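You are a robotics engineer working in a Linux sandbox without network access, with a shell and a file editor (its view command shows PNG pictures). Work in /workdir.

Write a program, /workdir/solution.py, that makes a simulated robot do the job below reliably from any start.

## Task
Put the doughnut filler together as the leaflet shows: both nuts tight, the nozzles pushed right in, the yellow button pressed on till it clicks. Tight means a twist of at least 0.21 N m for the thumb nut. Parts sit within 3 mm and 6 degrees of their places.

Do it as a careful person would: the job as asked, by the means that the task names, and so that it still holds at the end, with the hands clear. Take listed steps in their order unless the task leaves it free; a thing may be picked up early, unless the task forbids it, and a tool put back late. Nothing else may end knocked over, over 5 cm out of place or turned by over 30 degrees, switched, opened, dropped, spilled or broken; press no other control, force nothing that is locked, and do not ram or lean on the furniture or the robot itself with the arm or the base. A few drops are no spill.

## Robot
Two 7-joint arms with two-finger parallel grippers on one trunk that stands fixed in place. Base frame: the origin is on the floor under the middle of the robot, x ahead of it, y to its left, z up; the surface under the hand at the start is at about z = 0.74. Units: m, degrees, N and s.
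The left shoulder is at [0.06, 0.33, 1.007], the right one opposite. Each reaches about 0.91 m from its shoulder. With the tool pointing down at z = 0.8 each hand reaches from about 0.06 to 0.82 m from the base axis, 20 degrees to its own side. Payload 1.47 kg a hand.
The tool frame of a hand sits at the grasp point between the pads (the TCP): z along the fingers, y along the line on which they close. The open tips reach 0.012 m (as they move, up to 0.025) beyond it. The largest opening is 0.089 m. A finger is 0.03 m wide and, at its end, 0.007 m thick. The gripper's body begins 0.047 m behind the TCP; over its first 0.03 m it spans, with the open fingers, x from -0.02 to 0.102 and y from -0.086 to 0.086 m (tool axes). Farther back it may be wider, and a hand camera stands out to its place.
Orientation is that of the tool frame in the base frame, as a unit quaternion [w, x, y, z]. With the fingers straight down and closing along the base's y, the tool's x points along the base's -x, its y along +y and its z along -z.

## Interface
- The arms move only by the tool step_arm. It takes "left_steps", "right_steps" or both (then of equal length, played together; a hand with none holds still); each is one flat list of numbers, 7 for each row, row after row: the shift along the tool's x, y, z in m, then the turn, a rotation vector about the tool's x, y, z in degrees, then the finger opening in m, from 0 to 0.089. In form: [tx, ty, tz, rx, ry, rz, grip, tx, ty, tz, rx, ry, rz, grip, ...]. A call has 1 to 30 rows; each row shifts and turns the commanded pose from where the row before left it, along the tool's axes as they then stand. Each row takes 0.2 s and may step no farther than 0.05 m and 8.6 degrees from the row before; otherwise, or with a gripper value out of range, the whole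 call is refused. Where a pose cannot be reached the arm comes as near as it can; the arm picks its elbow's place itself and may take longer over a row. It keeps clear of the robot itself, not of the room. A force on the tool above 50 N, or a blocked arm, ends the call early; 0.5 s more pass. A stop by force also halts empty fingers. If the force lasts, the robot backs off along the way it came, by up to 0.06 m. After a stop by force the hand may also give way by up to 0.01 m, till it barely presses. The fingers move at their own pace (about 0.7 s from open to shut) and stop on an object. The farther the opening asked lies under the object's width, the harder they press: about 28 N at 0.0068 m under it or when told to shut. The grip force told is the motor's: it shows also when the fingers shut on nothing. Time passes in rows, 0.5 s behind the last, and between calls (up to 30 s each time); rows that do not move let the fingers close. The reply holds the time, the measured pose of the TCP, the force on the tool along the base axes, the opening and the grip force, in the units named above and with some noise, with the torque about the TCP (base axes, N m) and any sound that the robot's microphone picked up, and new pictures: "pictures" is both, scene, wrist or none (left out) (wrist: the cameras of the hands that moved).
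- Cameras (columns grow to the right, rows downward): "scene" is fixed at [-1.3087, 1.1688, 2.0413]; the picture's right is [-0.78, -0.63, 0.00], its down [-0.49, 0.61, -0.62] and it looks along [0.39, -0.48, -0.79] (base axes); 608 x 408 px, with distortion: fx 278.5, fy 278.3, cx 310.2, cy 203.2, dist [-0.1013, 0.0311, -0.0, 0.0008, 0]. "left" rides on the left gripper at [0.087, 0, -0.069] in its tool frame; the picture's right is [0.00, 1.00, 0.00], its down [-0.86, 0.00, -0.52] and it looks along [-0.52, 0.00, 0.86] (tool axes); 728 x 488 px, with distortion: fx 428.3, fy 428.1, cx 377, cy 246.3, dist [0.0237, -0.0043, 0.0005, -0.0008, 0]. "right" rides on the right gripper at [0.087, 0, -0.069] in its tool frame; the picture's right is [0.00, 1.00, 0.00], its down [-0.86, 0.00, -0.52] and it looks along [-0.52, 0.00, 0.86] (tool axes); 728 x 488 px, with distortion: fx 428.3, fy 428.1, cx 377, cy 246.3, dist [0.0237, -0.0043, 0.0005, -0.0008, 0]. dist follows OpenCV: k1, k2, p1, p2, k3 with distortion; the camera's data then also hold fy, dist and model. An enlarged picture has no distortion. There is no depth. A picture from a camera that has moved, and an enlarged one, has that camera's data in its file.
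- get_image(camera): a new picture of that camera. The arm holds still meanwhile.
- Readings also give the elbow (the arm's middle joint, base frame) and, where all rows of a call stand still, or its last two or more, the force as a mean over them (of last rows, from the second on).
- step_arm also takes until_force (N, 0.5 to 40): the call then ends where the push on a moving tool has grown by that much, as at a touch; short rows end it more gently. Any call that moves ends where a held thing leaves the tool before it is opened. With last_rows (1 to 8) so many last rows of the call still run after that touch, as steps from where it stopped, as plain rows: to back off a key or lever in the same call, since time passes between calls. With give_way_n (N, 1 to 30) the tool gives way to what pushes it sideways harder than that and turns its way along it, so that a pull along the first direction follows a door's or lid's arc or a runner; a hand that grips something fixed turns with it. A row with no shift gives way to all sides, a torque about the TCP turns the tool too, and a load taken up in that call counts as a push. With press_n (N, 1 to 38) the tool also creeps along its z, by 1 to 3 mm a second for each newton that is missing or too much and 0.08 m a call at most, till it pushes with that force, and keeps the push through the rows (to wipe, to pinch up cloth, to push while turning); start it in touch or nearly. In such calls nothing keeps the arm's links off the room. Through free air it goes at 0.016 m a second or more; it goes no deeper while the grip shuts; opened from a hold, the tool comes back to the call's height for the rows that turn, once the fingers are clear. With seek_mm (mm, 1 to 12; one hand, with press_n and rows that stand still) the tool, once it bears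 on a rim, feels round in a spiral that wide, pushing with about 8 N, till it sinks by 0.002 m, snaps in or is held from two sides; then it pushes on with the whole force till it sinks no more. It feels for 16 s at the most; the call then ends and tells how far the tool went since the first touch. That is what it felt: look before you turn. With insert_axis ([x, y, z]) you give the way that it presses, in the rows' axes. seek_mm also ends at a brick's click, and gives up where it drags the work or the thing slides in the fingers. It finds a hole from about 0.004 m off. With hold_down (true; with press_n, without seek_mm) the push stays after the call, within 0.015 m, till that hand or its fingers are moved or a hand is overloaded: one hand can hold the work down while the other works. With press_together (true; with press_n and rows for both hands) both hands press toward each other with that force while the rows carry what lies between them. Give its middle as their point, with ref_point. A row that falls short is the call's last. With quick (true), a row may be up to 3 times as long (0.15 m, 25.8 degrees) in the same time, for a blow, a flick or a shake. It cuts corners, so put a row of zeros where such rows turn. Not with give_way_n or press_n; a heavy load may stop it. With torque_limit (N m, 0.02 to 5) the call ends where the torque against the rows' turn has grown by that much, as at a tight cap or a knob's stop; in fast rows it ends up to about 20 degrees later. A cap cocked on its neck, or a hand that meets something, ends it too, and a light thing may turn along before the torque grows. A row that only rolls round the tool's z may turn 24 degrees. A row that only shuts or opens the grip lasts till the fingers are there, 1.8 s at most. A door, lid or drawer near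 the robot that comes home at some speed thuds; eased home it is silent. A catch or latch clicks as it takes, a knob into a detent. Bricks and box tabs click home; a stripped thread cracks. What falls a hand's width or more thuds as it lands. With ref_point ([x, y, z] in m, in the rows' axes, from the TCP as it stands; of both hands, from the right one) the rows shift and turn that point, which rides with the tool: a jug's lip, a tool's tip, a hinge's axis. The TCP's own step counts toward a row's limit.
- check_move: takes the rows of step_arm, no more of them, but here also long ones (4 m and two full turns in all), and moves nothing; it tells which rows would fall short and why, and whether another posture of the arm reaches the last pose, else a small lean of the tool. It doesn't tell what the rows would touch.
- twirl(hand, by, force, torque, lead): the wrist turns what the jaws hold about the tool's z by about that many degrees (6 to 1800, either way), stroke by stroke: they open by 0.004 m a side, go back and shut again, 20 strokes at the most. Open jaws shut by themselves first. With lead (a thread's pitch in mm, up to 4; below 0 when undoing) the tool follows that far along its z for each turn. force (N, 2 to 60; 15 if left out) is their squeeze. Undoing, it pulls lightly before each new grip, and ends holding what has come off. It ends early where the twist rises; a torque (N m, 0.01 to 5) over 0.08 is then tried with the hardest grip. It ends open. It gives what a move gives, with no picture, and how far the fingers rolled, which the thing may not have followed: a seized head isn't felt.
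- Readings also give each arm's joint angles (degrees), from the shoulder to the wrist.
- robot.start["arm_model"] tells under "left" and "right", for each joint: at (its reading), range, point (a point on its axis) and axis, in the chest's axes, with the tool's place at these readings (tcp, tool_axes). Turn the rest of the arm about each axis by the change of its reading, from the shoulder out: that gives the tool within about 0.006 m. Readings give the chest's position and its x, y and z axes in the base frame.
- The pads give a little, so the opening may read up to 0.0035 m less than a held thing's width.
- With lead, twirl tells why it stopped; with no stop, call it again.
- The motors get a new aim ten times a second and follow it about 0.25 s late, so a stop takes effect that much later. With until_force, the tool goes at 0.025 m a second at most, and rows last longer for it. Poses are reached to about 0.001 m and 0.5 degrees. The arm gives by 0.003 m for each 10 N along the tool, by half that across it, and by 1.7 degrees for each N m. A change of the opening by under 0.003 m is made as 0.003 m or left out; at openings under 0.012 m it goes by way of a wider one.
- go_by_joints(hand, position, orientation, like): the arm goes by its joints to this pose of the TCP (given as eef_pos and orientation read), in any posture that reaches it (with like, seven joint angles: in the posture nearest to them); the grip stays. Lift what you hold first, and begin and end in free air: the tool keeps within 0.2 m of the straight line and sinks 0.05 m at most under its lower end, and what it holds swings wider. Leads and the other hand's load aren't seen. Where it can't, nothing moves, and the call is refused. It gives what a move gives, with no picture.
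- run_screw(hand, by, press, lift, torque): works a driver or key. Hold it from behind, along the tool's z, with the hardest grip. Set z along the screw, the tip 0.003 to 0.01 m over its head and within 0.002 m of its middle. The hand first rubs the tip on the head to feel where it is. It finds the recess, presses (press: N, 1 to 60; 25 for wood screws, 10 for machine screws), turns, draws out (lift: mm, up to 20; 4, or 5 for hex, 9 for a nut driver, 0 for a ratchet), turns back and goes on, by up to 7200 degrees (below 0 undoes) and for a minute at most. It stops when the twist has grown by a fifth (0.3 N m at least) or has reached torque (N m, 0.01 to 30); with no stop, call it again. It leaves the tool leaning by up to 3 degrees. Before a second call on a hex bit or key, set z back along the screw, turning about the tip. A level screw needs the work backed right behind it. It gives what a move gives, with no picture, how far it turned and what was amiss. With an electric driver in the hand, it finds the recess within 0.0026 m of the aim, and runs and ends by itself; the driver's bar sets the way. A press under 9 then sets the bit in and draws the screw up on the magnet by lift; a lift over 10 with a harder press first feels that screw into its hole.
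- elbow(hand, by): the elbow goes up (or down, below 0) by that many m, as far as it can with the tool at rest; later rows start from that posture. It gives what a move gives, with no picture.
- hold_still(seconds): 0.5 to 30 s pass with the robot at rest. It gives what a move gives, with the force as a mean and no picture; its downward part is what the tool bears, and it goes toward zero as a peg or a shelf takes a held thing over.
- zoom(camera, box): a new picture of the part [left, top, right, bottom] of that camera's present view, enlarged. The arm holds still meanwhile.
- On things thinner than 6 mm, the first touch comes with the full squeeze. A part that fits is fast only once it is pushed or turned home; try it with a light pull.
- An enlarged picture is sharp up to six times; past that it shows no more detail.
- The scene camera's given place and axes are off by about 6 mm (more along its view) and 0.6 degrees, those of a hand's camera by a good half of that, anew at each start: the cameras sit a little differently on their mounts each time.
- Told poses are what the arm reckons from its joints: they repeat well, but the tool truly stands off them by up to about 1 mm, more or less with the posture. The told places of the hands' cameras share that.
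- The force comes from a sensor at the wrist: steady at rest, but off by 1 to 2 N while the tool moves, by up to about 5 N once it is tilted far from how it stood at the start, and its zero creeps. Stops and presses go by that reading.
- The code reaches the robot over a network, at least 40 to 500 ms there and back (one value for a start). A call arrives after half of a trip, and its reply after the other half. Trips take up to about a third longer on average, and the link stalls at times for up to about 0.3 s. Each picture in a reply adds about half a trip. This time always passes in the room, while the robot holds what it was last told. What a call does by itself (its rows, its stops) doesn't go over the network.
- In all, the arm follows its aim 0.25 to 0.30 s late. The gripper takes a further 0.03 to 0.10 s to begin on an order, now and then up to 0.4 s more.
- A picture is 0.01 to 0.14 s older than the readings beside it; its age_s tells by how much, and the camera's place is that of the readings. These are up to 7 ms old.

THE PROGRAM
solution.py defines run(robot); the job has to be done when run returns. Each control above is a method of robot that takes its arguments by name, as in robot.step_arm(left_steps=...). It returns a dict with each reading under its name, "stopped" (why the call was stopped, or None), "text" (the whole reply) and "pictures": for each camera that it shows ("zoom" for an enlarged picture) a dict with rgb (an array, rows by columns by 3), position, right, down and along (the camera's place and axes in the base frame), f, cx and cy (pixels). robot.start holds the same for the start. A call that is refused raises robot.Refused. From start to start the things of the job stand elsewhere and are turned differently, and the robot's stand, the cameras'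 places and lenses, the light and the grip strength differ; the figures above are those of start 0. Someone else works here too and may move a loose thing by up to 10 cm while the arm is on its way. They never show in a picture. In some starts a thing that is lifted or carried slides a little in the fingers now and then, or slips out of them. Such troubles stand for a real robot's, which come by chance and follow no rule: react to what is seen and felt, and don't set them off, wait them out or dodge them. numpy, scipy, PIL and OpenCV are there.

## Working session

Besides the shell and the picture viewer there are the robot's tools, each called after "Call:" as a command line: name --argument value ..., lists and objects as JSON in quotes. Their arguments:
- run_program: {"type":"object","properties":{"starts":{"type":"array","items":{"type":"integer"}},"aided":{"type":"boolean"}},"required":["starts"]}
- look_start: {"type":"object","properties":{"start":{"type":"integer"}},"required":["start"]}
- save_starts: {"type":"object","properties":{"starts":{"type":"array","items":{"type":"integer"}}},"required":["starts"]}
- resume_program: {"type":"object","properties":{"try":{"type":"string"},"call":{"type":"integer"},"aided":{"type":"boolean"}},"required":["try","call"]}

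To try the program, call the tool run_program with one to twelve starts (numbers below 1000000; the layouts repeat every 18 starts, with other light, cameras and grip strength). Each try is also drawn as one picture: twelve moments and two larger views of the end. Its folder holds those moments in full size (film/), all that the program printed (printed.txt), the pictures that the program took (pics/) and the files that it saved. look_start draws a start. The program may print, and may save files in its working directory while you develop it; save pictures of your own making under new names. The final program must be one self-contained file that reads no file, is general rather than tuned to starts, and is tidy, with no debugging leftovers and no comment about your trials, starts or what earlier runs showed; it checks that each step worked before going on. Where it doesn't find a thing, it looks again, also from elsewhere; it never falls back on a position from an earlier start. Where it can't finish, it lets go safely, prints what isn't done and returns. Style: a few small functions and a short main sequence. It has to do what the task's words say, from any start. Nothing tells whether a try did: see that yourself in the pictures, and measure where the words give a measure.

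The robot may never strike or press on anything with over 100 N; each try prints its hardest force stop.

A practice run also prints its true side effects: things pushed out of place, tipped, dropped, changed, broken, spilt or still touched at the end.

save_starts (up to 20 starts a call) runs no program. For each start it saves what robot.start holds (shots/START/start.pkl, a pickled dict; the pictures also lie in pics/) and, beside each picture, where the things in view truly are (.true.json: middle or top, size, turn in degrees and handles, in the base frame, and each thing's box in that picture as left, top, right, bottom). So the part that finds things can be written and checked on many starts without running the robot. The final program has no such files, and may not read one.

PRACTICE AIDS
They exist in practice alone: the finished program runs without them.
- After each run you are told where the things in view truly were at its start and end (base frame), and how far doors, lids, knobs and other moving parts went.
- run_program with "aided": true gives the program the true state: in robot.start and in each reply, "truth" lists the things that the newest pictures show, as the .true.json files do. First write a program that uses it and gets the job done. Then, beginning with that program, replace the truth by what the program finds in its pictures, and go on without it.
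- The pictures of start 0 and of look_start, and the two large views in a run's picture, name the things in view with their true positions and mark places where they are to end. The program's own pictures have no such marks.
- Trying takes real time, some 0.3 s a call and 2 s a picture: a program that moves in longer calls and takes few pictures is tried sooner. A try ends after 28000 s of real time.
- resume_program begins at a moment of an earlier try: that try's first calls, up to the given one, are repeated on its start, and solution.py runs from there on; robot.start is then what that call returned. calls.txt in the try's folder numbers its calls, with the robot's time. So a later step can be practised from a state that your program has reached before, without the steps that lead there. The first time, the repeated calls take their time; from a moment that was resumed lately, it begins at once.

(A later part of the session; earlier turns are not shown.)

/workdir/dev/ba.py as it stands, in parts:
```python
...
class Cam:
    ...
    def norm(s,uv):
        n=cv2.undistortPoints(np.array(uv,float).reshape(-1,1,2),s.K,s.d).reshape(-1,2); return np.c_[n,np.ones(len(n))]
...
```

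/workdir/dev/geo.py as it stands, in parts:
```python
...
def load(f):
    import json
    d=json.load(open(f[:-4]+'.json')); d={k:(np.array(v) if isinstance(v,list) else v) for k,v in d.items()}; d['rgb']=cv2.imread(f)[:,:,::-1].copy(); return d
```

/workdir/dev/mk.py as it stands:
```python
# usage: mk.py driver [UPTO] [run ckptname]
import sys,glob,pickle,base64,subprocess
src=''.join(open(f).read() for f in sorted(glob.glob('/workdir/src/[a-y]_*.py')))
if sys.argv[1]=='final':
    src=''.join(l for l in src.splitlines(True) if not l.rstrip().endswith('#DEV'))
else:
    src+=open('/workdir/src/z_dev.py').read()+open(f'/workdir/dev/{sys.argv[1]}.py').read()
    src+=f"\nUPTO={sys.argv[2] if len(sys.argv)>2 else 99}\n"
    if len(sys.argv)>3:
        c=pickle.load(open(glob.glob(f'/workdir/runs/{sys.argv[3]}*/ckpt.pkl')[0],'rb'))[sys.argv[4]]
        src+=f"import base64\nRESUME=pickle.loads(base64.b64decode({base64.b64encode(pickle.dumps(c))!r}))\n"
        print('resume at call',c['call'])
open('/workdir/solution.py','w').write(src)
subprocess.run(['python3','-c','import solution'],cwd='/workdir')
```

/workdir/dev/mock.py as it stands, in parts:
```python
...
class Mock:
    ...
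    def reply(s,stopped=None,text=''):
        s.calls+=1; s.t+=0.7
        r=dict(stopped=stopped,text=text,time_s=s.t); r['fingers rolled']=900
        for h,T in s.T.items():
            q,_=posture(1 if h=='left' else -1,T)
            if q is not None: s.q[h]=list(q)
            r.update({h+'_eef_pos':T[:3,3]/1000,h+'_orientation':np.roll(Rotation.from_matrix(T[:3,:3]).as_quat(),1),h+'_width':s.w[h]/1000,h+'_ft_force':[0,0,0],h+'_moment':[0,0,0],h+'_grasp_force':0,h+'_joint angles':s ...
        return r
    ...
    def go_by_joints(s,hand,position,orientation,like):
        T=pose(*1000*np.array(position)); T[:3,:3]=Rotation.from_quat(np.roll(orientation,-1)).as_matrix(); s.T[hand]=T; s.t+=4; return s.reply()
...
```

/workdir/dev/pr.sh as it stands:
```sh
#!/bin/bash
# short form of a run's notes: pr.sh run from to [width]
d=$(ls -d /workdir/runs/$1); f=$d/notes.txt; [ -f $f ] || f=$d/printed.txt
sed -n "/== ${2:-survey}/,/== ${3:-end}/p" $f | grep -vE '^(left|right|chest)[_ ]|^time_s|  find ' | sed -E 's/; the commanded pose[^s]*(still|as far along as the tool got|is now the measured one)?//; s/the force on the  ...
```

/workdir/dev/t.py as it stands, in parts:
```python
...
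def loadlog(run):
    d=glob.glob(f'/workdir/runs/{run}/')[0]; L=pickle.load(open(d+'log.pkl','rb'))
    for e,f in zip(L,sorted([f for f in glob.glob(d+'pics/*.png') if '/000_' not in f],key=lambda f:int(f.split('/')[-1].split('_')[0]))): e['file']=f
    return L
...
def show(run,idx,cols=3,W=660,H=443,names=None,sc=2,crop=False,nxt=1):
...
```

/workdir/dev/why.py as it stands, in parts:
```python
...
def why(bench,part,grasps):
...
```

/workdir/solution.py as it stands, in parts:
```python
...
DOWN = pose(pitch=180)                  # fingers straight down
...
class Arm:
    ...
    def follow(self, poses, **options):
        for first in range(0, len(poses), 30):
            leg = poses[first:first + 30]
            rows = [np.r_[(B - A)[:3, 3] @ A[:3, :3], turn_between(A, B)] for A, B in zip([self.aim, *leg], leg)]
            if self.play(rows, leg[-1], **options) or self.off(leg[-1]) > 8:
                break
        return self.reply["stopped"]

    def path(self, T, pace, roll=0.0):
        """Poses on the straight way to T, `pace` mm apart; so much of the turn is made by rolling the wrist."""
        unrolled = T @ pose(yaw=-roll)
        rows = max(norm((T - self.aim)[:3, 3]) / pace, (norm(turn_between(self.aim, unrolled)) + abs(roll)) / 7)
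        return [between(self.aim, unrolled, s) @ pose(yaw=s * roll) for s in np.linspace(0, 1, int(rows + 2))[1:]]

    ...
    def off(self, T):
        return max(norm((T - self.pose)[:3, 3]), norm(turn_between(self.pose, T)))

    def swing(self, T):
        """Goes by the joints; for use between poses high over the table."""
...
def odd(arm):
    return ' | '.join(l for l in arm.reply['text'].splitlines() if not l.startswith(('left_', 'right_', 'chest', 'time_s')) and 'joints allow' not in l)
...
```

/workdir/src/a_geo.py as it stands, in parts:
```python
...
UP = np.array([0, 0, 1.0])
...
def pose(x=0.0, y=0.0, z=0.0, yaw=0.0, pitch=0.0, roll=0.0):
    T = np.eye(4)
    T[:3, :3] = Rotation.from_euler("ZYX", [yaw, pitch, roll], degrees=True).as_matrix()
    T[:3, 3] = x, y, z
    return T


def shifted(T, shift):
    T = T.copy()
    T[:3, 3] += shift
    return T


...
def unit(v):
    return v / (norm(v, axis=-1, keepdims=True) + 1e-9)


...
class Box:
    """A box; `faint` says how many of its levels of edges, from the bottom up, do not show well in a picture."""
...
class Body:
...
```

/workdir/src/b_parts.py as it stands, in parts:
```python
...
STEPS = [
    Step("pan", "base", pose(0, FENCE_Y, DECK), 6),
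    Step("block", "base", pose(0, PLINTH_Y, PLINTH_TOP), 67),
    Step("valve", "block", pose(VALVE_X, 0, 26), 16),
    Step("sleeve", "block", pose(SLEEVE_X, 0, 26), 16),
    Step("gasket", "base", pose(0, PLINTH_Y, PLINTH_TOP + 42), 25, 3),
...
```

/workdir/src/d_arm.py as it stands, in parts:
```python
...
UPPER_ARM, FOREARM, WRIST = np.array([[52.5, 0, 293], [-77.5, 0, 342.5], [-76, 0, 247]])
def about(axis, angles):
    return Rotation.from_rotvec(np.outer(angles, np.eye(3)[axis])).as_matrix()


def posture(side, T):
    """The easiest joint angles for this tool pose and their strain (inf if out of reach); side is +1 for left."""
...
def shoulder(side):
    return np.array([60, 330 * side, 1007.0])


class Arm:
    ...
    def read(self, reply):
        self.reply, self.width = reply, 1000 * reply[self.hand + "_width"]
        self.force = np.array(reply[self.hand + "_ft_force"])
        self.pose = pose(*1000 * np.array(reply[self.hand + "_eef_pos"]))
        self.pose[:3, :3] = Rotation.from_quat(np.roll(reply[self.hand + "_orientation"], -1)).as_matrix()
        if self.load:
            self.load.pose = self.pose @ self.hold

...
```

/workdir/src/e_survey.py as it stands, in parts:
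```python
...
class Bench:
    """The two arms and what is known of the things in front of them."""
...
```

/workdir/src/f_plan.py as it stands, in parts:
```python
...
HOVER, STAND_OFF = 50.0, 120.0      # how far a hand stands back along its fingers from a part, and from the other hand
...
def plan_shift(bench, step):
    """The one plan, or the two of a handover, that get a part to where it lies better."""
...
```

```bash
cd /workdir; ls runs/024_start109 runs/024_start109/film; cat dev/t.py; cat dev/why.py; cat dev/drop.py; tail -30 runs/024_start109/printed.txt | cut -c1-300
```

```text
runs/024_start109:
calls.txt
ckpt.pkl
film
film.png
finds.pkl
log.pkl
notes.txt
pics
printed.txt
solution.py

runs/024_start109/film:
00_0s.png
01_23s.png
02_59s.png
03_116s.png
04_164s.png
05_324s.png
06_441s.png
07_630s.png
08_792s.png
09_984s.png
10_1361s.png
11_1443s.png
import pickle,time,json,glob,sys,warnings
warnings.simplefilter('ignore')
for f in sorted(glob.glob('/workdir/src/[a-y]_*.py')): exec(open(f).read())
def note(*a): print(*a)
FEAT=[]; FINDS=[]
np.set_printoptions(precision=2,suppress=True,linewidth=200)
def desc(T): return np.r_[T[:3,3],Rotation.from_matrix(T[:3,:3]).as_euler('ZYX',degrees=True)]
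def overlay(view,bodies,sc=2,crop=False,masked=True,others=None):
    im=cv2.resize(view.rgb[:,:,::-1],None,fx=sc,fy=sc,interpolation=cv2.INTER_CUBIC); U=[]
    cs,_=cv2.findContours(cv2.resize(view.open,None,fx=sc,fy=sc,interpolation=cv2.INTER_NEAREST),cv2.RETR_LIST,cv2.CHAIN_APPROX_SIMPLE); cv2.drawContours(im,cs,-1,(255,0,255),1)
    for b in bodies:
        P,m,E=view.probe(b,others or bodies,not masked); miss=np.where(E[:,np.abs(OFFSETS)<0.9].max(1,initial=0)>0.3,0,9)
        for u,d in zip(view.project(P)*sc+(sc-1)/2,miss):
            cv2.circle(im,tuple(int(a) for a in np.round(u)),1 if sc<4 else 2,(0,255,0) if abs(d)<0.9 else (0,0,255),-1); U.append(u)
    if crop and U:
        U=np.array(U); a=np.maximum(U.min(0)-15*sc,0).astype(int); b=(U.max(0)+15*sc).astype(int); im=im[a[1]:b[1],a[0]:b[0]]
    return im[::-1,::-1]
def tile(ims,cols,W=880,H=590,out='/workdir/dev/a.png'):
    o=[]
    for im in ims:
        k=min(W/im.shape[1],H/im.shape[0]); im=cv2.resize(im,(int(im.shape[1]*k),int(im.shape[0]*k)),interpolation=cv2.INTER_AREA); c=np.zeros((H,W,3),np.uint8); c[:im.shape[0],:im.shape[1]]=im; o.append(c)
    while len(o)%cols: o.append(o[0]*0)
    cv2.imwrite(out,np.vstack([np.hstack(o[i:i+cols]) for i in range(0,len(o),cols)]))
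PARTS=make_parts()
def mkview(e,mount=None):
    pic=dict(e['pic']); pic['rgb']=cv2.imread(e['file'])[:,:,::-1] if pic['rgb'] is None else cv2.imdecode(pic['rgb'],1)
    bl=[carry(e['pose']@s.at,s.edges(4.0)[:,:3]) for s in gripper_solids(e['width'])[:8]]
    if e['load']: bl.append(carry(e['pose']@e['hold'],PARTS[e['load']].hull))
    return View(pic,e['mount'].copy() if mount is None else mount,bl)
def loadlog(run):
    d=glob.glob(f'/workdir/runs/{run}/')[0]; L=pickle.load(open(d+'log.pkl','rb'))
    for e,f in zip(L,sorted([f for f in glob.glob(d+'pics/*.png') if '/000_' not in f],key=lambda f:int(f.split('/')[-1].split('_')[0]))): e['file']=f
    return L
class FakeRobot:
    start=pickle.load(open('/workdir/shots/0/start.pkl','rb'))
def replay_survey(run):
    L=loadlog(run); bench=Bench(FakeRobot); A={a.hand:a for a in bench.arms}
    V={a:[mkview(e,a.mount) for e in L if e['boards'][0] is None and e['hand']==a.hand] for a in bench.arms}
    read_survey(bench,V)
    return L,bench,V
def scene_of(e):
    B=[]
    for n,T in e['poses'].items():
        if T is not None: PARTS[n].pose=T; B.append(PARTS[n])
    return B
def show(run,idx,cols=3,W=660,H=443,names=None,sc=2,crop=False,nxt=1):
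    L=loadlog(run); ims=[]
    for i in idx:
        e=L[i]; v=mkview(e); later=L[min(i+nxt,len(L)-1)]
        B=scene_of(later)
        if e['load']: PARTS[e['load']].pose=e['pose']@(later['hold'] if later['load']==e['load'] else e['hold'])
        im=overlay(v,[b for b in B if names is None or b.name in names],sc,crop,others=B).copy()
        cv2.putText(im,str(i),(10,50),0,1.6,(0,255,255),3); ims.append(im)
    tile(ims,cols,W,H)
def show2(run,items,cols=3,W=620,H=520,sc=4,nxt=1):
    """items: (index, names); held parts are drawn unmasked"""
    L=loadlog(run); ims=[]
    for i,names in items:
        e=L[i]; v=mkview(e); later=L[min(i+nxt,len(L)-1)]; B=scene_of(later if nxt else e)
        held=e['load'] in names
        if e['load']: PARTS[e['load']].pose=e['pose']@e['hold']
        im=overlay(v,[b for b in B if b.name in names],sc,True,masked=not held,others=B).copy()
        k=min(W/im.shape[1],H/im.shape[0]); cv2.putText(im,str(i),(10,int(30/k)),0,1/k,(0,255,255),int(2/k)+1); ims.append(im)
    tile(ims,cols,W,H)
exec(open('/workdir/dev/drop.py').read().split("if __name__=='__main__':\n    n,")[0])
def why(bench,part,grasps):
    from collections import Counter
    C=Counter(); names={id(b):getattr(b,'name','board') for b in bench.things()}; names.update({id(b):'keep%d'%i for i,b in enumerate(bench.keep_out)})
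    others=bench.things(part)+bench.keep_out
    for g in grasps:
      for way in part.alike(part.pose):
        T=way@g.pose
        if T[2,2]>-0.45: continue
        if clearance(gripper(g.width),T,[])<0.4: C['table']+=1; continue
        for arm in bench.arms:
            if posture(arm.side,T)[1]==np.inf: C[arm.hand+' reach']+=1; continue
            hit=[names[id(o)] for o in others for w in (g.width,g.opening) if gap(gripper(w),T,o,o.pose)<0.4]
            if hit: C['hit '+','.join(sorted(set(hit)))]+=1; continue
            if clearance(gripper(g.width),T,[])<0.4: C['body table']+=1; continue
            C[arm.hand+(' ok' if stop_is_clear(bench,arm,part,g,way,30*UP) else ' sweep')]+=1
    return C.most_common(12)
def plot(bench,part):
    im=relief([(b,b.pose) for b in bench.things()+bench.keep_out]); im=cv2.applyColorMap(np.uint8(np.clip((im-735)*1.6,0,255)),cv2.COLORMAP_TURBO)
    im=cv2.resize(im,None,fx=3,fy=3,interpolation=0); c=(cell(part.centre())*3).tolist(); cv2.circle(im,c,35,(255,255,255),1)
    return np.ascontiguousarray(im[max(0,c[1]-170):c[1]+170,max(0,c[0]-170):c[0]+170][::-1])
if __name__=='__main__':
  ims=[]
  for a in sys.argv[2:]:
    name,tilt,i=a.split(':'); name=name.replace('_',' ')
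    s,bench,step,part=scene(name,int(tilt),np.random.default_rng([int(sys.argv[1]),int(i)]))
    print(a,'lay',s,part.centre(),'\n  main',why(bench,part,part.grasps[::3]),'\n  spare',why(bench,part,part.spare_grasps[::3]),flush=True); ims.append(plot(bench,part))
  tile(ims,5,340,340)
# synthetic drops for the planner: drop.py n seed part:tilt ...
exec(open('/workdir/dev/lay.py').read().split("if __name__")[0])
def scene(name,tilt,rng):
    while True:
        s=int(rng.integers(18)); bench,_=layout(s)
        if s in (5,7,8):
            front=-unit(sum(b.pose[:3,1] for b in bench.boards)); bench.machine[0].pose=shifted(bench.machine[0].pose,front*55)
        step=[st for st in STEPS if st.part==name][0]
        for st in STEPS[:STEPS.index(step)]: bench.parts[st.part].pose=seat_of(bench,st); bench.machine.append(bench.parts[st.part])
        part=bench.parts[name]; others=bench.things(part)+bench.keep_out
        for _ in range(50):
            u=rng.random(); xy=(part.centre()*(1-u)+u*seat_of(bench,step)[:3,3])[:2]+rng.normal(size=2)*55
            z=TABLE+(BOARD_TOP if min(b.distance(np.array([[*xy,TABLE+10]]))[0] for b in bench.boards)<0 else 0)
            Ls=lies(part,np.r_[xy,z],tilt,5); T=Ls[rng.integers(len(Ls))]
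            if clearance(part,shifted(T,UP*0.5),others)>0.3 and (inv(bench.boards[0].pose)@T)[1,3]<175:
                part.pose=T; return s,bench,step,part
def tiltof(T): return round(np.degrees(np.arccos(np.clip(T[2,2],-1,1))))
def solve(bench,step,part):
    out=[]
    for _ in range(4):
        p=plan_step(bench,step)
        if p: out.append(f"fit {p.arm.hand[0]}{lean(part.pose@GP(p))}/{lean(p.target@GP(p))}"); return True,out
        try: h=plan_shift(bench,step)
        except Setback: return False,out
        out.append(f"{'hand' if len(h)>1 else 'relay'}{tiltof(h[-1].target)} {h[0].arm.hand[0]}{lean(part.pose@GP(h[0]))} w{h[0].grasp.width} c{h[0].grasp.cost:.1f} put {lean(h[-1].target@GP(h[-1]))}"); part.pose=shifted(h[-1].target,-UP)
    return False,out
def GP(p): return p.grasp.pose if hasattr(p.grasp,'pose') else p.grasp
if __name__=='__main__':
    n,seed=int(sys.argv[1]),int(sys.argv[2])
    for a in [a for a in sys.argv[3:] if a[0]!='-']:
        name,tilt=a.split(':'); name=name.replace('_',' '); ok=0; t0=time.time(); fails=[]; rel=0
        for i in range(n):
            s,bench,step,part=scene(name,int(tilt),np.random.default_rng([seed,i])); c=part.centre(); ax=part.pose[:3,2]; t=time.time()
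            near=min(gap(part,part.pose,o,o.pose) for o in bench.things(part) if o not in bench.boards or c[2]<762)
            good,out=solve(bench,step,part); ok+=good; rel+=len(out)-1
            if '-v' in sys.argv or not good: print('   ',i,'lay',s,c.round(),'axis %.0f'%np.degrees(np.arctan2(ax[1],ax[0])),'near %.0f'%near,good,out,'%.0fs'%(time.time()-t),flush=True)
        print(a,f'{ok}/{n} relays {rel}','%.0fs'%(time.time()-t0),flush=True)
pan: the pan slipped out of the fingers (test)
pan: no hand can get at the pan
pan: no hand can get at the pan
pan: no hand can get at the pan
GAVE UP the pan could not be dealt with
sleeve: the sleeve slipped out of the fingers (test)
sleeve: go_by_joints was refused: it found no way there; nothing moved
sleeve: go_by_joints was refused: it found no way there; nothing moved
sleeve: the sleeve is not between the fingers
GAVE UP the sleeve could not be dealt with
```

View /workdir/runs/024_start109/film.png

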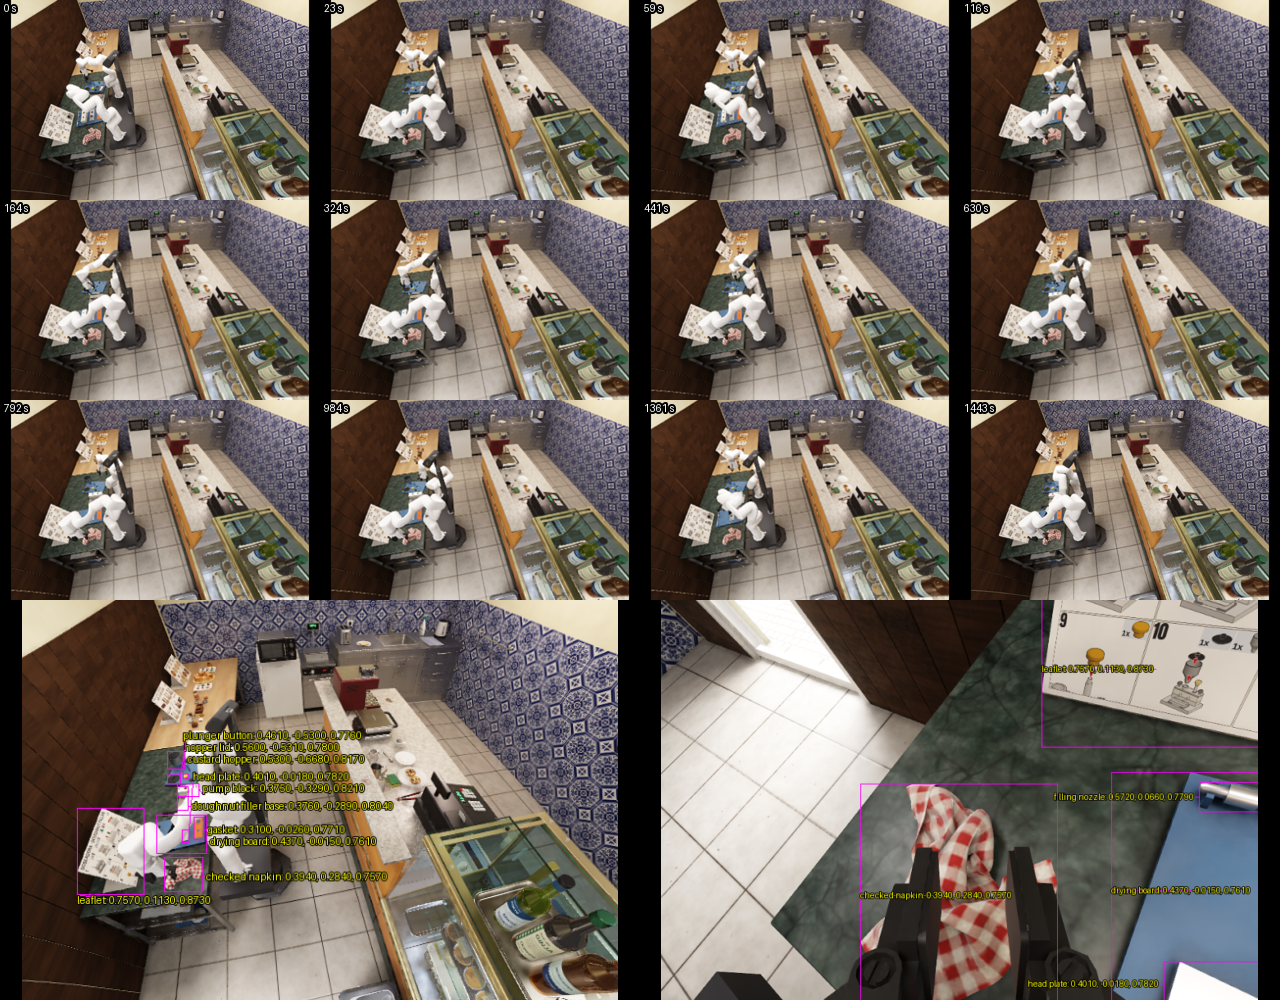

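```bash
cd /workdir; export OMP_NUM_THREADS=1; cat > /tmp/s.py <<'E'
exec(open('/workdir/dev/t.py').read())
show('024_start109',[46,47,48,49,50,51],3,nxt=0)
E
python3 /tmp/s.py; dev/pr.sh 024_start109 survey valve 200
```

```text
[31 72s] == survey 06:10:20 cpu 23
[31 72s] pull room 20.234522206296433 {0: 0}
[31 72s] == pan 06:10:32 cpu 27
[35 104s] pick pan right lean 0 view 14 q 0.58 moved [ 0.05 -0.04 -0. -0.01 0. -0. ]
[38 109s] gripped 56.0 27.5 force [ 0.6 -0.5 -0.2] off [ 0.12 -0.08 -0.19 -0.12 -0.23 -0.11]
[39 110s] held view 15 q 0.53 side [-0. 0.05 0. -0.17 0. -0. ] seen [-0.61 -0.04 0.63 0.05 -0.26 0.02]
[40 111s] lifted 56.0 force [-0.3 -0.2 -1.1]
[42 116s] TEST DROP pan at 16/26 [ 356.75 -350.25 881.1 -149.1 -0.07 -0.31]
[43 117s] SETBACK the pan slipped out of the fingers (test) [ 356.75 -350.25 881.1 -149.1 -0.07 -0.31]
[60 168s] FIND pan 0.44 round [ 356.78 -350.29] at [ 409.18 -328.62 810. ] [ 179.34 -0. -180. ]
[76 248s] FIND pan 0.48 round [ 375.58 -289.25] at [ 405.26 -327.72 810. ] [ -0.65 0. 180. ]
[76 248s] SETBACK no hand can get at the pan [ 405.26 -327.72 820. -0.65 0. 180. ]
[83 293s] FIND pan 0.68 round [ 405.26 -327.72] at [ 406.97 -329.45 810. ] [ -0.46 -0. 180. ]
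[83 293s] SETBACK no hand can get at the pan [ 406.97 -329.45 820. -0.46 -0. 180. ]
[90 339s] FIND pan 0.65 round [ 406.97 -329.45] at [ 406.98 -329.53 810. ] [ -0.53 -0. -180. ]
[90 339s] SETBACK no hand can get at the pan [ 406.98 -329.53 820. -0.53 -0. -180. ]
[90 339s] GAVE UP the pan could not be dealt with
[90 339s] == block 06:23:54 cpu 399
[93 374s] pick block right lean 0 view 36 q 0.88 moved [ 0.39 -0. 0. 0.03 -0. -0. ]
[96 379s] gripped 56.0 27.6 force [ 0.5 -0.8 -0.2] off [-0.02 -0.1 -0.29 -0.06 0.09 0.24]
[97 380s] held view 37 q 0.82 side [ 0. -0.06 0. 0. -0. 0. ] seen [0.22 0. 0.01 0. 0. 0.01]
[98 382s] lifted 56.0 force [ 0.4 -0.5 -5.7]
[100 387s] carried [ 96. 96. 96. 96. 138. 185. 185.] off 0.7 [ 12.6 -29.4 -11.8 150. -6.4 58.9 6.5]
[101 388s] machine view [38] q 0.79 moved [-0.15 -0.08 -0.16 0.17]
[101 388s] hold view 38 q 0.64 0.72 slid 0.3 [-0.18 -0.12 -0.05 0. 0.06 0.06]
[103 396s] lowered False short 0.1 off [-0.34 -0.43 0. 0.21 0.02 -0.01] [ 0.4 -0.4 -2.9] [-0.03, 0.31, 0.03] 
[106 399s] machine view [39] q 0.72 moved [ 0.2 -0.15 -0.17 0.04]
[106 399s] placed view [39] q 0.86 misfit [0.42 0.6 0.34]
[106 399s] == valve 06:24:53 cpu 403
```

View /workdir/dev/a.png

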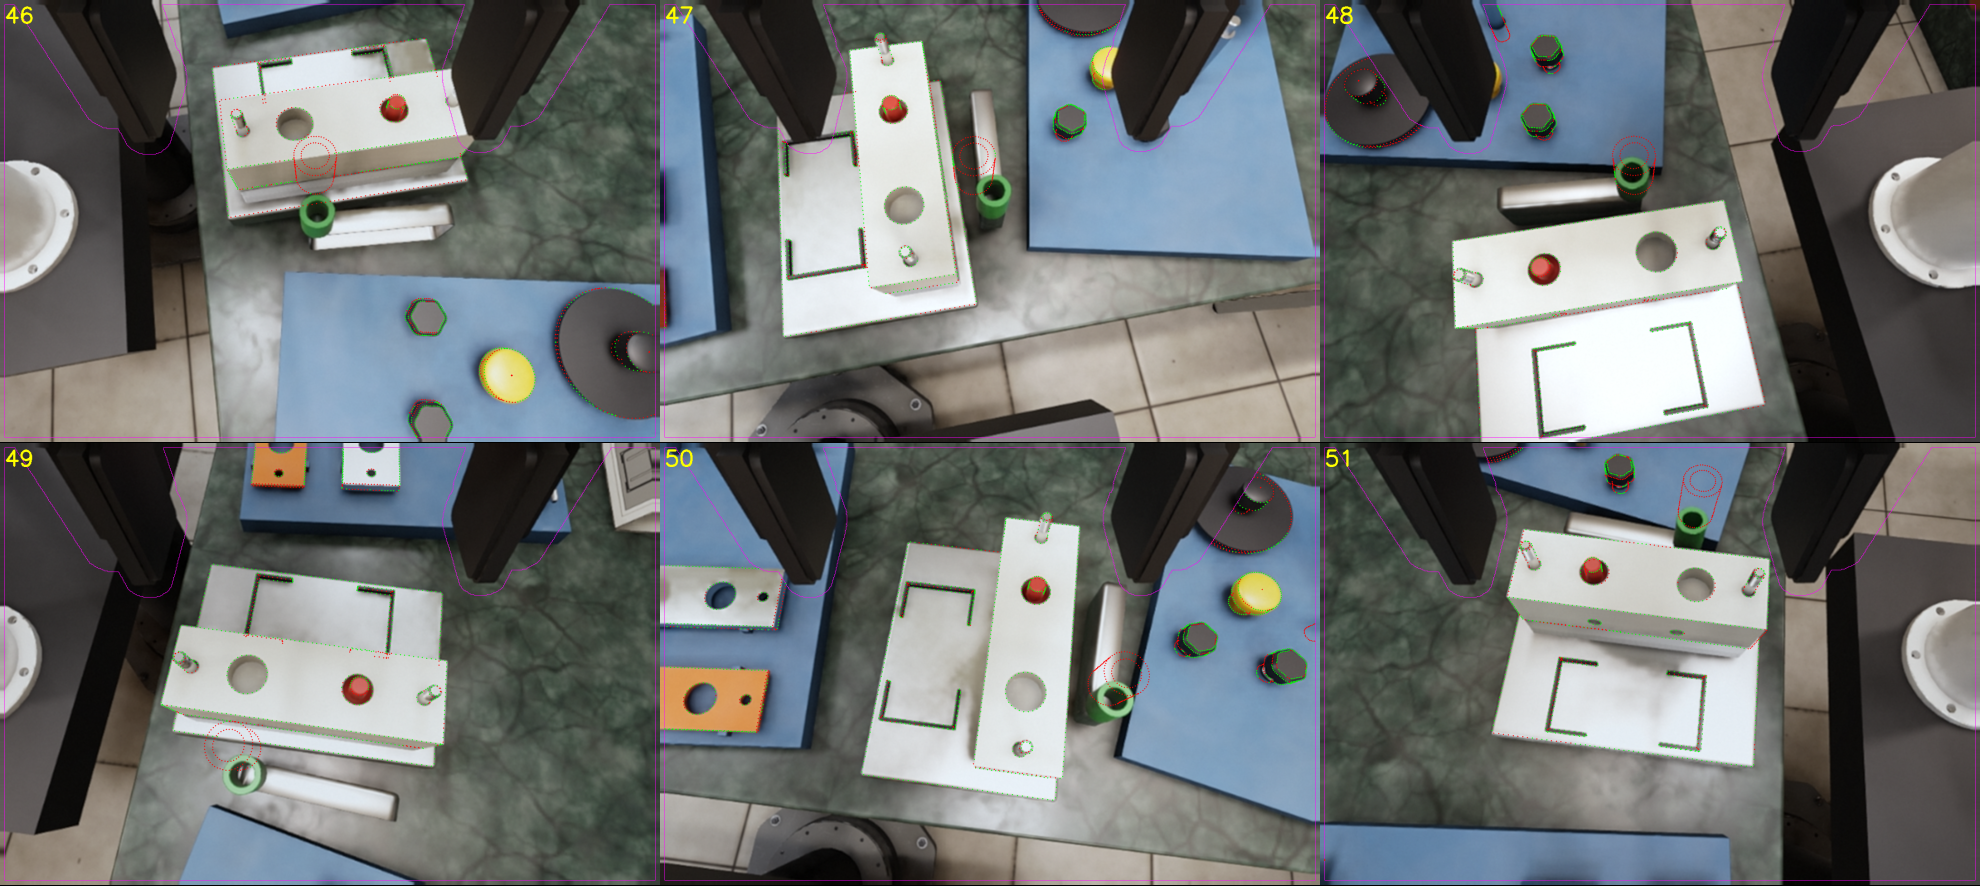

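```bash
cd /workdir; export OMP_NUM_THREADS=1; cat > dev/st.py <<'E'
exec(open('/workdir/dev/why.py').read().split("if __name__=='__main__':\n  ims")[0])
def state(run,i):
    L=loadlog(run); e=L[i]; bench=Bench(FakeRobot)
    for n,T in e['poses'].items(): bench.parts[n].pose=T
    for b,T in zip(bench.boards,e['boards']): b.pose=T
    bench.machine=[bench.parts[n] for n in e['machine']]
    bench.keep_out.append(Body([Box(600, 10, z, z + 31) for z in range(0, 310, 31)], bench.boards[0].pose @ pose(20, 200, roll=-25)))
    return L,bench
def stepof(n): return [s for s in STEPS if s.part==n][0]
E
cat > /tmp/s.py <<'E'
exec(open('/workdir/dev/st.py').read())
import re
for f in sorted(glob.glob('/workdir/runs/024_*/notes.txt')):
    run=f.split('/')[-2]; ls=open(f).read().splitlines()
    for k,l in enumerate(ls):
        if 'shift 2' in l:
            m=re.search(r'pick (.*) (left|right) lean \d+ view (\d+)',ls[k+1])
            if not m: continue
            L,bench=state(run,int(m[3])); ps=plan_shift(bench,stepof(m[1]))
            ref=any('refused' in x for x in ls[k:k+7])
            print(run,m[1],m[2],'REFUSED' if ref else 'ok')
            g=ps[0]; src=bench.parts[m[1]].pose@g.grasp.pose
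            print('   from',src[:3,3],posture(g.arm.side,shifted(src,200*UP))[0])
            for p in ps:
                T=g.target@p.grasp.pose@pose(z=-STAND_OFF); print('   ',p.arm.hand,T[:3,3],T[:3,2],*posture(p.arm.side,T),flush=True)
            pickle.dump([(p.arm.hand,g.target@p.grasp.pose) for p in ps],open(f'/tmp/ho_{run}_{m[3]}.pkl','wb'))
E
python3 /tmp/s.py
```

```text
024_start101 nut 1 right ok
   from [ 368.33 -146.74  784.04] [ 30.78 -12.21   5.13 125.66  -7.9   78.76 -34.  ]
    right [ 336.04  -94.2  1084.79] [ 0.62  0.7  -0.35] [ 51.88 -63.05  -5.7  178.15  28.8   -5.75 -28.  ] 1.7557145785044337
    left [ 531.05  118.67 1020.8 ] [-0.68 -0.73  0.09] [-18.17  54.76  29.12  70.43  52.94 118.62 140.  ] 1.014043374586841
024_start101 nozzle 1 left ok
   from [501.95 163.15 789.23] [-29.71  -0.42  50.26 113.52   0.35  66.75 -58.  ]
    left [ 407.31  121.59 1099.62] [ 0.54 -0.68 -0.5 ] [ 52.15 -53.   -25.01 162.08  11.82  11.34  26.  ] 0.21834735082561826
    right [ 441.17  -72.89 1122.16] [ 0.09  0.64 -0.77] [ 29.07 -20.46  -8.26 123.23  36.59  60.88 156.  ] 0.39586757963914165
024_start102 pan left ok
   from [481.56  46.22 807.84] [ 30.85  -7.87   3.53 125.71  -1.9   41.8  102.  ]
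    left [ 359.81  107.98 1118.7 ] [ 0.62 -0.78 -0.09] [ -16.52  -31.97   13.73  168.62  -63.4   -68.53 -108.  ] 1.4593750923283604
    right [ 513.05 -116.35 1059.14] [-0.62  0.78  0.09] [-23.22  44.15  31.44  82.94  56.81 114.32  90.  ] 1.171090397308053
024_start102 pan left ok
   from [526.31 116.61 804.33] [ 27.82  18.06  -3.99  85.94   1.19  88.45 -86.  ]
    left [ 366.84  111.7  1041.98] [ 0.24 -0.93 -0.28] [ 64.69 -62.19 -47.65 166.21  47.58  20.75 -56.  ] 1.419230223109711
    right [ 481.16 -135.89 1020.68] [-0.41  0.91  0.09] [-21.32  28.86  17.41 107.51  66.22 109.11 -96.  ] 1.3023144344962652
024_start103 plate left REFUSED
   from [474.71 183.88 773.63] [ 19.54  -7.36  -3.21 124.57   7.45  60.97 104.  ]
    left [ 466.74  105.43 1016.78] [-0.42 -0.91  0.  ] [  -9.86   23.54    8.33  110.96   68.4   106.89 -134.  ] 1.3188310922815456
    right [ 363.47 -126.6  1092.06] [ 0.39  0.88 -0.26] [ 51.04 -64.37 -28.23 167.42  59.26  20.31 -88.  ] 1.49873171963254
024_start103 plate left REFUSED
   from [474.6  184.27 773.61] [ 21.56  -7.58  -5.19 124.83   7.17  60.68 104.  ]
    left [ 466.74  105.43 1016.78] [-0.42 -0.91  0.  ] [  -9.86   23.54    8.33  110.96   68.4   106.89 -134.  ] 1.318831092281546
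    right [ 363.47 -126.6  1092.06] [ 0.39  0.88 -0.26] [ 51.04 -64.37 -28.23 167.42  59.26  20.31 -88.  ] 1.49873171963254
024_start104 block left REFUSED
   from [646.92 306.74 792.61] [-0.71 22.55  3.8  83.17 -1.51 74.33 90.  ]
    left [ 382.43  101.73 1088.3 ] [ 0.55 -0.83 -0.08] [  -9.95  -14.19    9.69  165.33  -61.83  -72.54 -116.  ] 1.1815693247623416
    right [ 504.05 -127.97 1035.28] [-0.55  0.83  0.08] [-22.51  38.66  24.74  92.01  59.84 112.37 -90.  ] 1.1645554554053958
024_start104 nut 2 right ok
   from [547.41 -88.51 783.06] [ 30.07  13.5   -4.23  97.46   1.18  68.83 146.  ]
    right [ 357.96 -115.92 1088.37] [ 0.47  0.88 -0.09] [ -1.61 -14.79  -5.07 165.36 -73.9  -74.01 146.  ] 1.619065230092624
    left [ 496.73  143.37 1062.27] [-0.47 -0.88  0.09] [-24.76  30.9   22.45  98.93  64.52 112.69  80.  ] 1.2961736782203868
024_start105 button right ok
   from [ 685.87 -167.55  780.94] [ 13.65  37.52   1.51  61.89  -0.93  80.6  -60.  ]
    right [ 354.77 -115.84 1100.66] [ 0.49  0.87 -0.  ] [  7.67 -14.46 -12.17 167.96 -68.17 -76.62 -38.  ] 1.5874793572157369
    left [ 498.05  138.62 1100.55] [-0.49 -0.87  0.  ] [-16.3   25.8   12.84  95.08  66.9  116.33  70.  ] 1.2888736432726062
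024_start106 nut 2 left REFUSED
   from [458.27 237.08 781.79] [  13.29  -12.07   -0.15  127.27   -0.03   64.8  -112.  ]
    left [ 357.    115.33 1052.4 ] [ 0.48 -0.87 -0.09] [-17.14  -7.28  11.97 168.81 -68.91 -79.03 138.  ] 1.7451504704895606
    right [ 497.92 -142.63 1024.73] [-0.48  0.87  0.09] [-20.71  34.65  17.97  98.34  63.42 112.71 -72.  ] 1.2068754820694139
024_start106 nut 2 left ok
   from [458.57 236.77 781.79] [ 15.66 -12.01  -2.32 127.2   -0.53  64.8  -96.  ]
    left [ 361.61  118.29 1078.2 ] [ 0.44 -0.9  -0.03] [   9.43   -7.27  -15.71  165.09  -72.58  -79.06 -102.  ] 1.6974063385734641
    right [ 492.21 -146.3  1068.09] [-0.44  0.9   0.03] [-21.59  26.16  17.18 101.44  65.71 112.59  34.  ] 1.2814438599859475
024_start107 plate left ok
   from [546.88 315.72 797.52] [  6.02 -10.51  -4.19 129.4   -1.05  42.29 -24.  ]
    left [ 348.18   90.   1148.05] [ 0.61 -0.65 -0.45] [  53.12  -62.43  -16.98  163.38  -21.19   15.18 -158.  ] 0.307485970429134
    right [ 531.84  -89.9  1056.81] [-0.78  0.63 -0.04] [-12.73  59.34  35.78  54.    45.56 122.39 -96.  ] 1.0121598862233667
024_start107 nut 1 left ok
   from [354.48 148.72 781.79] [ 30.29 -24.77   1.16 138.39   0.53  66.38  94.  ]
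    left [ 357.    115.33 1051.43] [ 0.48 -0.87 -0.09] [ 15.96  -7.53 -21.21 169.26 -69.61 -75.42 -44.  ] 1.812698612121449
    right [ 497.92 -142.63 1023.77] [-0.48  0.87  0.09] [-21.12  34.82  18.5   98.37  63.18 112.45 -72.  ] 1.2036756640723445
```

```bash
cd /workdir; export OMP_NUM_THREADS=1; cat > dev/x1.py <<'E'
NOTWIRL=False
def run(robot):
    bench=Bench(robot); a,b=bench.arms
    T=np.array(TT)@pose(z=-STAND_OFF)
    for h in 'left','right': print(h,robot.start[h+'_joint angles'],robot.start[h+'_eef_pos'])
    def gj(T,like):
        o=np.roll(Rotation.from_matrix(T[:3,:3]).as_quat(),1)
        try:
            r=robot.go_by_joints(hand='left',position=(T[:3,3]/1000).tolist(),orientation=o.tolist(),like=list(map(float,like))); a.read(r); print('ok',r['left_joint angles'],r['time_s']); return True
        except robot.Refused as e: print('refused',e)
    q=posture(1,T)[0]; print(q)
    if not gj(T,q):
        now=np.array(robot.start['left_joint angles']); roll=now[6]-q[6]
        gj(a.pose@pose(yaw=roll),[*now[:6],q[6]])
        if not gj(T,q):
            bench.arms[1].swing(pose(290,-500,1110,-90)@DOWN); print('parked'); gj(T,q)
E
python3 dev/mk.py x1; python3 - <<'E'
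import pickle
p=pickle.load(open('/tmp/ho_024_start104_23.pkl','rb'))
open('/workdir/solution.py','a').write(f"\nTT={p[0][1].tolist()}\n")
E
```

```text
(no output)
```

Call:
resume_program --try "024_start104" --call 74

```text
start 104: the program ran to its end; ended at 220 s after 5 calls; force stops 0; side effects: pump block is still touched; picture: runs/025_start104/film.png
truly, at the start (base frame, m): doughnut filler base middle [0.545, 0.025, 0.804], turned -29.0 degrees; drip pan middle [0.41, -0.213, 0.772], turned -89.0 degrees; pump block middle [0.624, 0.312, 0.783], turned -93.0 degrees; red valve middle [0.416, -0.343, 0.775], turned -89.0 degrees; green sleeve middle [0.491, -0.341, 0.778], turned -89.0 degrees; gasket middle [0.436, 0.321, 0.771], turned -93.0 degrees; head plate middle [0.528, 0.317, 0.782], turned -93.0 degrees; custard hopper middle [0.657, -0.461, 0.781], turned 177.0 degrees; hopper lid middle [0.642, -0.188, 0.78], turned -89.0 degrees; plunger middle [0.55, -0.29, 0.792], turned -89.0 degrees; filling nozzle middle [0.707, 0.378, 0.779], turned -3.0 degrees; filling nozzle middle [0.701, 0.25, 0.779], turned -3.0 degrees; thumb nut middle [0.487, -0.171, 0.77], turned -89.0 degrees; thumb nut middle [0.489, -0.246, 0.77], turned -89.0 degrees; plunger button middle [0.546, -0.21, 0.776], turned -89.0 degrees; drying board middle [0.564, 0.315, 0.761], turned -93.0 degrees
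truly, at the end (base frame, m): doughnut filler base middle [0.545, 0.025, 0.804], turned -29.0 degrees; pump block middle [0.628, 0.271, 0.975], turned 61.0 degrees; gasket middle [0.436, 0.321, 0.771], turned -93.0 degrees; head plate middle [0.528, 0.317, 0.782], turned -93.0 degrees; custard hopper middle [0.657, -0.461, 0.781], turned 177.0 degrees; hopper lid middle [0.642, -0.188, 0.78], turned -89.0 degrees; filling nozzle middle [0.708, 0.378, 0.779], turned -3.0 degrees; filling nozzle middle [0.702, 0.25, 0.779], turned -3.0 degrees; thumb nut middle [0.487, -0.171, 0.77], turned -89.0 degrees; drying board middle [0.564, 0.315, 0.761], turned -93.0 degrees; leaflet middle [0.901, 0.285, 0.873], turned -86.0 degrees; checked napkin middle [0.492, 0.583, 0.758], its own corners [[0.568, 0.646, 0.741], [0.497, 0.59, 0.741], [0.541, 0.477, 0.741], [0.381, 0.631, 0.741]], 29% lying open
left [0.4, 22.8, 2.4, 84.0, -0.8, 73.3, 89.6] [0.6472, 0.3062, 0.985]
right [-22.1, 38.7, 24.4, 91.9, 59.9, 112.7, -90.1] [0.5037, -0.1274, 1.0353]
[  -9.95  -14.19    9.69  165.33  -61.83  -72.54 -116.  ]
refused it found no way there; nothing moved
ok [-1.8, 22.9, 5.1, 84.0, -1.9, 73.3, -115.3] 216.1
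refused it found no way there; nothing moved
parked
refused it found no way there; nothing moved
```

```bash
cd /workdir; export OMP_NUM_THREADS=1; cat > /tmp/s.py <<'E'
exec(open('/workdir/dev/t.py').read())
def fk(side,q):
    q=np.radians(q*np.resize([-side,1],7)); R=np.eye(3); p=shoulder(side).copy()
    for i,a in enumerate(q):
        R=R@about((2,1)[i%2],[a])[0]
        if i in(2,3,5): p+=R@{2:UPPER_ARM,3:FOREARM,5:WRIST}[i]
    return p
for name,side,a,b in [('R',1,[0.4,22.8,2.4,84,-.8,73.3,89.6],[-9.95,-14.19,9.69,165.33,-61.83,-72.54,-116]),
 ('R',1,[19.54,-7.36,-3.21,124.57,7.45,60.97,104],[-9.86,23.54,8.33,110.96,68.4,106.89,-134]),
 ('R',1,[13.29,-12.07,-0.15,127.27,-0.03,64.8,-112],[-17.14,-7.28,11.97,168.81,-68.91,-79.03,138]),
 ('ok',1,[15.66,-12.01,-2.32,127.2,-0.53,64.8,-96],[9.43,-7.27,-15.71,165.09,-72.58,-79.06,-102]),
 ('ok',-1,[13.65,37.52,1.51,61.89,-0.93,80.6,-60],[7.67,-14.46,-12.17,167.96,-68.17,-76.62,-38]),
 ('ok',-1,[30.07,13.5,-4.23,97.46,1.18,68.83,146],[-1.61,-14.79,-5.07,165.36,-73.9,-74.01,146]),
 ('ok',1,[30.85,-7.87,3.53,125.71,-1.9,41.8,102],[-16.52,-31.97,13.73,168.62,-63.4,-68.53,-108])]:
    a,b=np.array(a),np.array(b); P=np.array([fk(side,a+(b-a)*s) for s in np.linspace(0,1,21)]); d=unit(P[-1]-P[0])
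    print(name,P[0],P[-1],'dev %.0f'%norm(np.cross(P-P[0],d),axis=1).max(),'sink %.0f'%(min(P[0,2],P[-1,2])-P[:,2].min()))
E
python3 /tmp/s.py
```

```text
R [647.31 305.84 984.99] [ 382.4   101.72 1088.29] dev 73 sink 1
R [474.68 183.84 973.59] [ 466.77  105.44 1016.79] dev 69 sink 35
R [458.28 237.09 981.8 ] [ 357.    115.33 1052.39] dev 90 sink 12
ok [458.57 236.71 981.8 ] [ 361.58  118.28 1078.18] dev 106 sink 8
ok [ 685.88 -167.53  980.94] [ 354.8  -115.87 1100.67] dev 92 sink 0
ok [547.43 -88.54 983.09] [ 357.97 -115.94 1088.37] dev 131 sink 1
ok [ 481.57   46.25 1007.83] [ 359.81  107.96 1118.7 ] dev 123 sink 0
```

```bash
cd /workdir; export OMP_NUM_THREADS=1; cat > dev/x1.py <<'E'
NOTWIRL=False
def fk(side,q):
    q=np.radians(q*np.resize([-side,1],7)); R=np.eye(3); p=shoulder(side).copy()
    for i,a in enumerate(q):
        R=R@about((2,1)[i%2],[a])[0]
        if i in(2,3,5): p+=R@{2:UPPER_ARM,3:FOREARM,5:WRIST}[i]
    T=pose(*p); T[:3,:3]=R@np.diag([-1,-1,1]); return T
def run(robot):
    bench=Bench(robot); a,b=bench.arms
    T=np.array(TT)@pose(z=-STAND_OFF)
    def gj(T,like):
        o=np.roll(Rotation.from_matrix(T[:3,:3]).as_quat(),1)
        try:
            r=robot.go_by_joints(hand='left',position=(T[:3,3]/1000).tolist(),orientation=o.tolist(),like=list(map(float,like))); a.read(r); a.aim=a.pose; print('ok',r['left_joint angles'],r['time_s'],r['left_elbow']); return True
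        except robot.Refused as e: print('refused',e)
    q=posture(1,T)[0]; now=np.array(robot.start['left_joint angles'])
    for s in (.25,.5,.75,.85,.92,1):
        qq=now+s*(q-now); print(s,qq); gj(fk(1,qq),qq)
    if a.off(T)>5:
        print(a.follow(a.path(T,10)),a.off(T),odd(a),a.reply['left_joint angles'])
E
python3 dev/mk.py x1; python3 - <<'E'
import pickle
p=pickle.load(open('/tmp/ho_024_start104_23.pkl','rb'))
open('/workdir/solution.py','a').write(f"\nTT={p[0][1].tolist()}\n")
E
```

```text
(no output)
```

Call:
resume_program --try "024_start104" --call 74

```text
start 104: the program ran to its end; ended at 224 s after 8 calls; force stops 0; side effects: none; picture: runs/026_start104/film.png
truly, at the start (base frame, m): doughnut filler base middle [0.545, 0.025, 0.804], turned -29.0 degrees; drip pan middle [0.41, -0.213, 0.772], turned -89.0 degrees; pump block middle [0.624, 0.312, 0.783], turned -93.0 degrees; red valve middle [0.416, -0.343, 0.775], turned -89.0 degrees; green sleeve middle [0.491, -0.341, 0.778], turned -89.0 degrees; gasket middle [0.436, 0.321, 0.771], turned -93.0 degrees; head plate middle [0.528, 0.317, 0.782], turned -93.0 degrees; custard hopper middle [0.657, -0.461, 0.781], turned 177.0 degrees; hopper lid middle [0.642, -0.188, 0.78], turned -89.0 degrees; plunger middle [0.55, -0.29, 0.792], turned -89.0 degrees; filling nozzle middle [0.707, 0.378, 0.779], turned -3.0 degrees; filling nozzle middle [0.701, 0.25, 0.779], turned -3.0 degrees; thumb nut middle [0.487, -0.171, 0.77], turned -89.0 degrees; thumb nut middle [0.489, -0.246, 0.77], turned -89.0 degrees; plunger button middle [0.546, -0.21, 0.776], turned -89.0 degrees; drying board middle [0.564, 0.315, 0.761], turned -93.0 degrees
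truly, at the end (base frame, m): doughnut filler base middle [0.545, 0.025, 0.804], turned -29.0 degrees; drip pan middle [0.525, -0.01, 0.778], turned 151.0 degrees; pump block middle [0.779, 0.275, 0.768], turned 97.0 degrees; gasket middle [0.436, 0.321, 0.771], turned -93.0 degrees; head plate middle [0.528, 0.317, 0.782], turned -93.0 degrees; custard hopper middle [0.657, -0.461, 0.781], turned 177.0 degrees; hopper lid middle [0.642, -0.188, 0.78], turned -89.0 degrees; drying board middle [0.539, -0.26, 0.751], turned -89.0 degrees; drying board middle [0.564, 0.315, 0.761], turned -93.0 degrees
0.25 [ -2.19  13.55   4.22 104.33 -16.06  36.84  38.2 ]
ok [-3.8, 13.9, 6.1, 103.7, -17.0, 37.7, 38.9] 213.0 [0.1809, 0.3321, 1.2788]
0.5 [ -4.77   4.31   6.04 124.66 -31.32   0.38 -13.2 ]
ok [-7.7, 4.3, 8.6, 124.1, -36.6, 1.0, -8.7] 214.9 [0.134, 0.3319, 1.2949]
0.75 [ -7.36  -4.94   7.87 144.99 -46.57 -36.08 -64.6 ]
refused it found no way there; nothing moved
0.85 [ -8.4   -8.64   8.59 153.13 -52.68 -50.66 -85.16]
refused it found no way there; nothing moved
0.92 [ -9.12 -11.23   9.1  158.82 -56.95 -60.87 -99.55]
refused it found no way there; nothing moved
1 [  -9.95  -14.19    9.69  165.33  -61.83  -72.54 -116.  ]
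refused it found no way there; nothing moved
None 3.152588126660286  [81.6, -70.5, -60.2, 152.3, -176.1, 0.9, -20.9]
```

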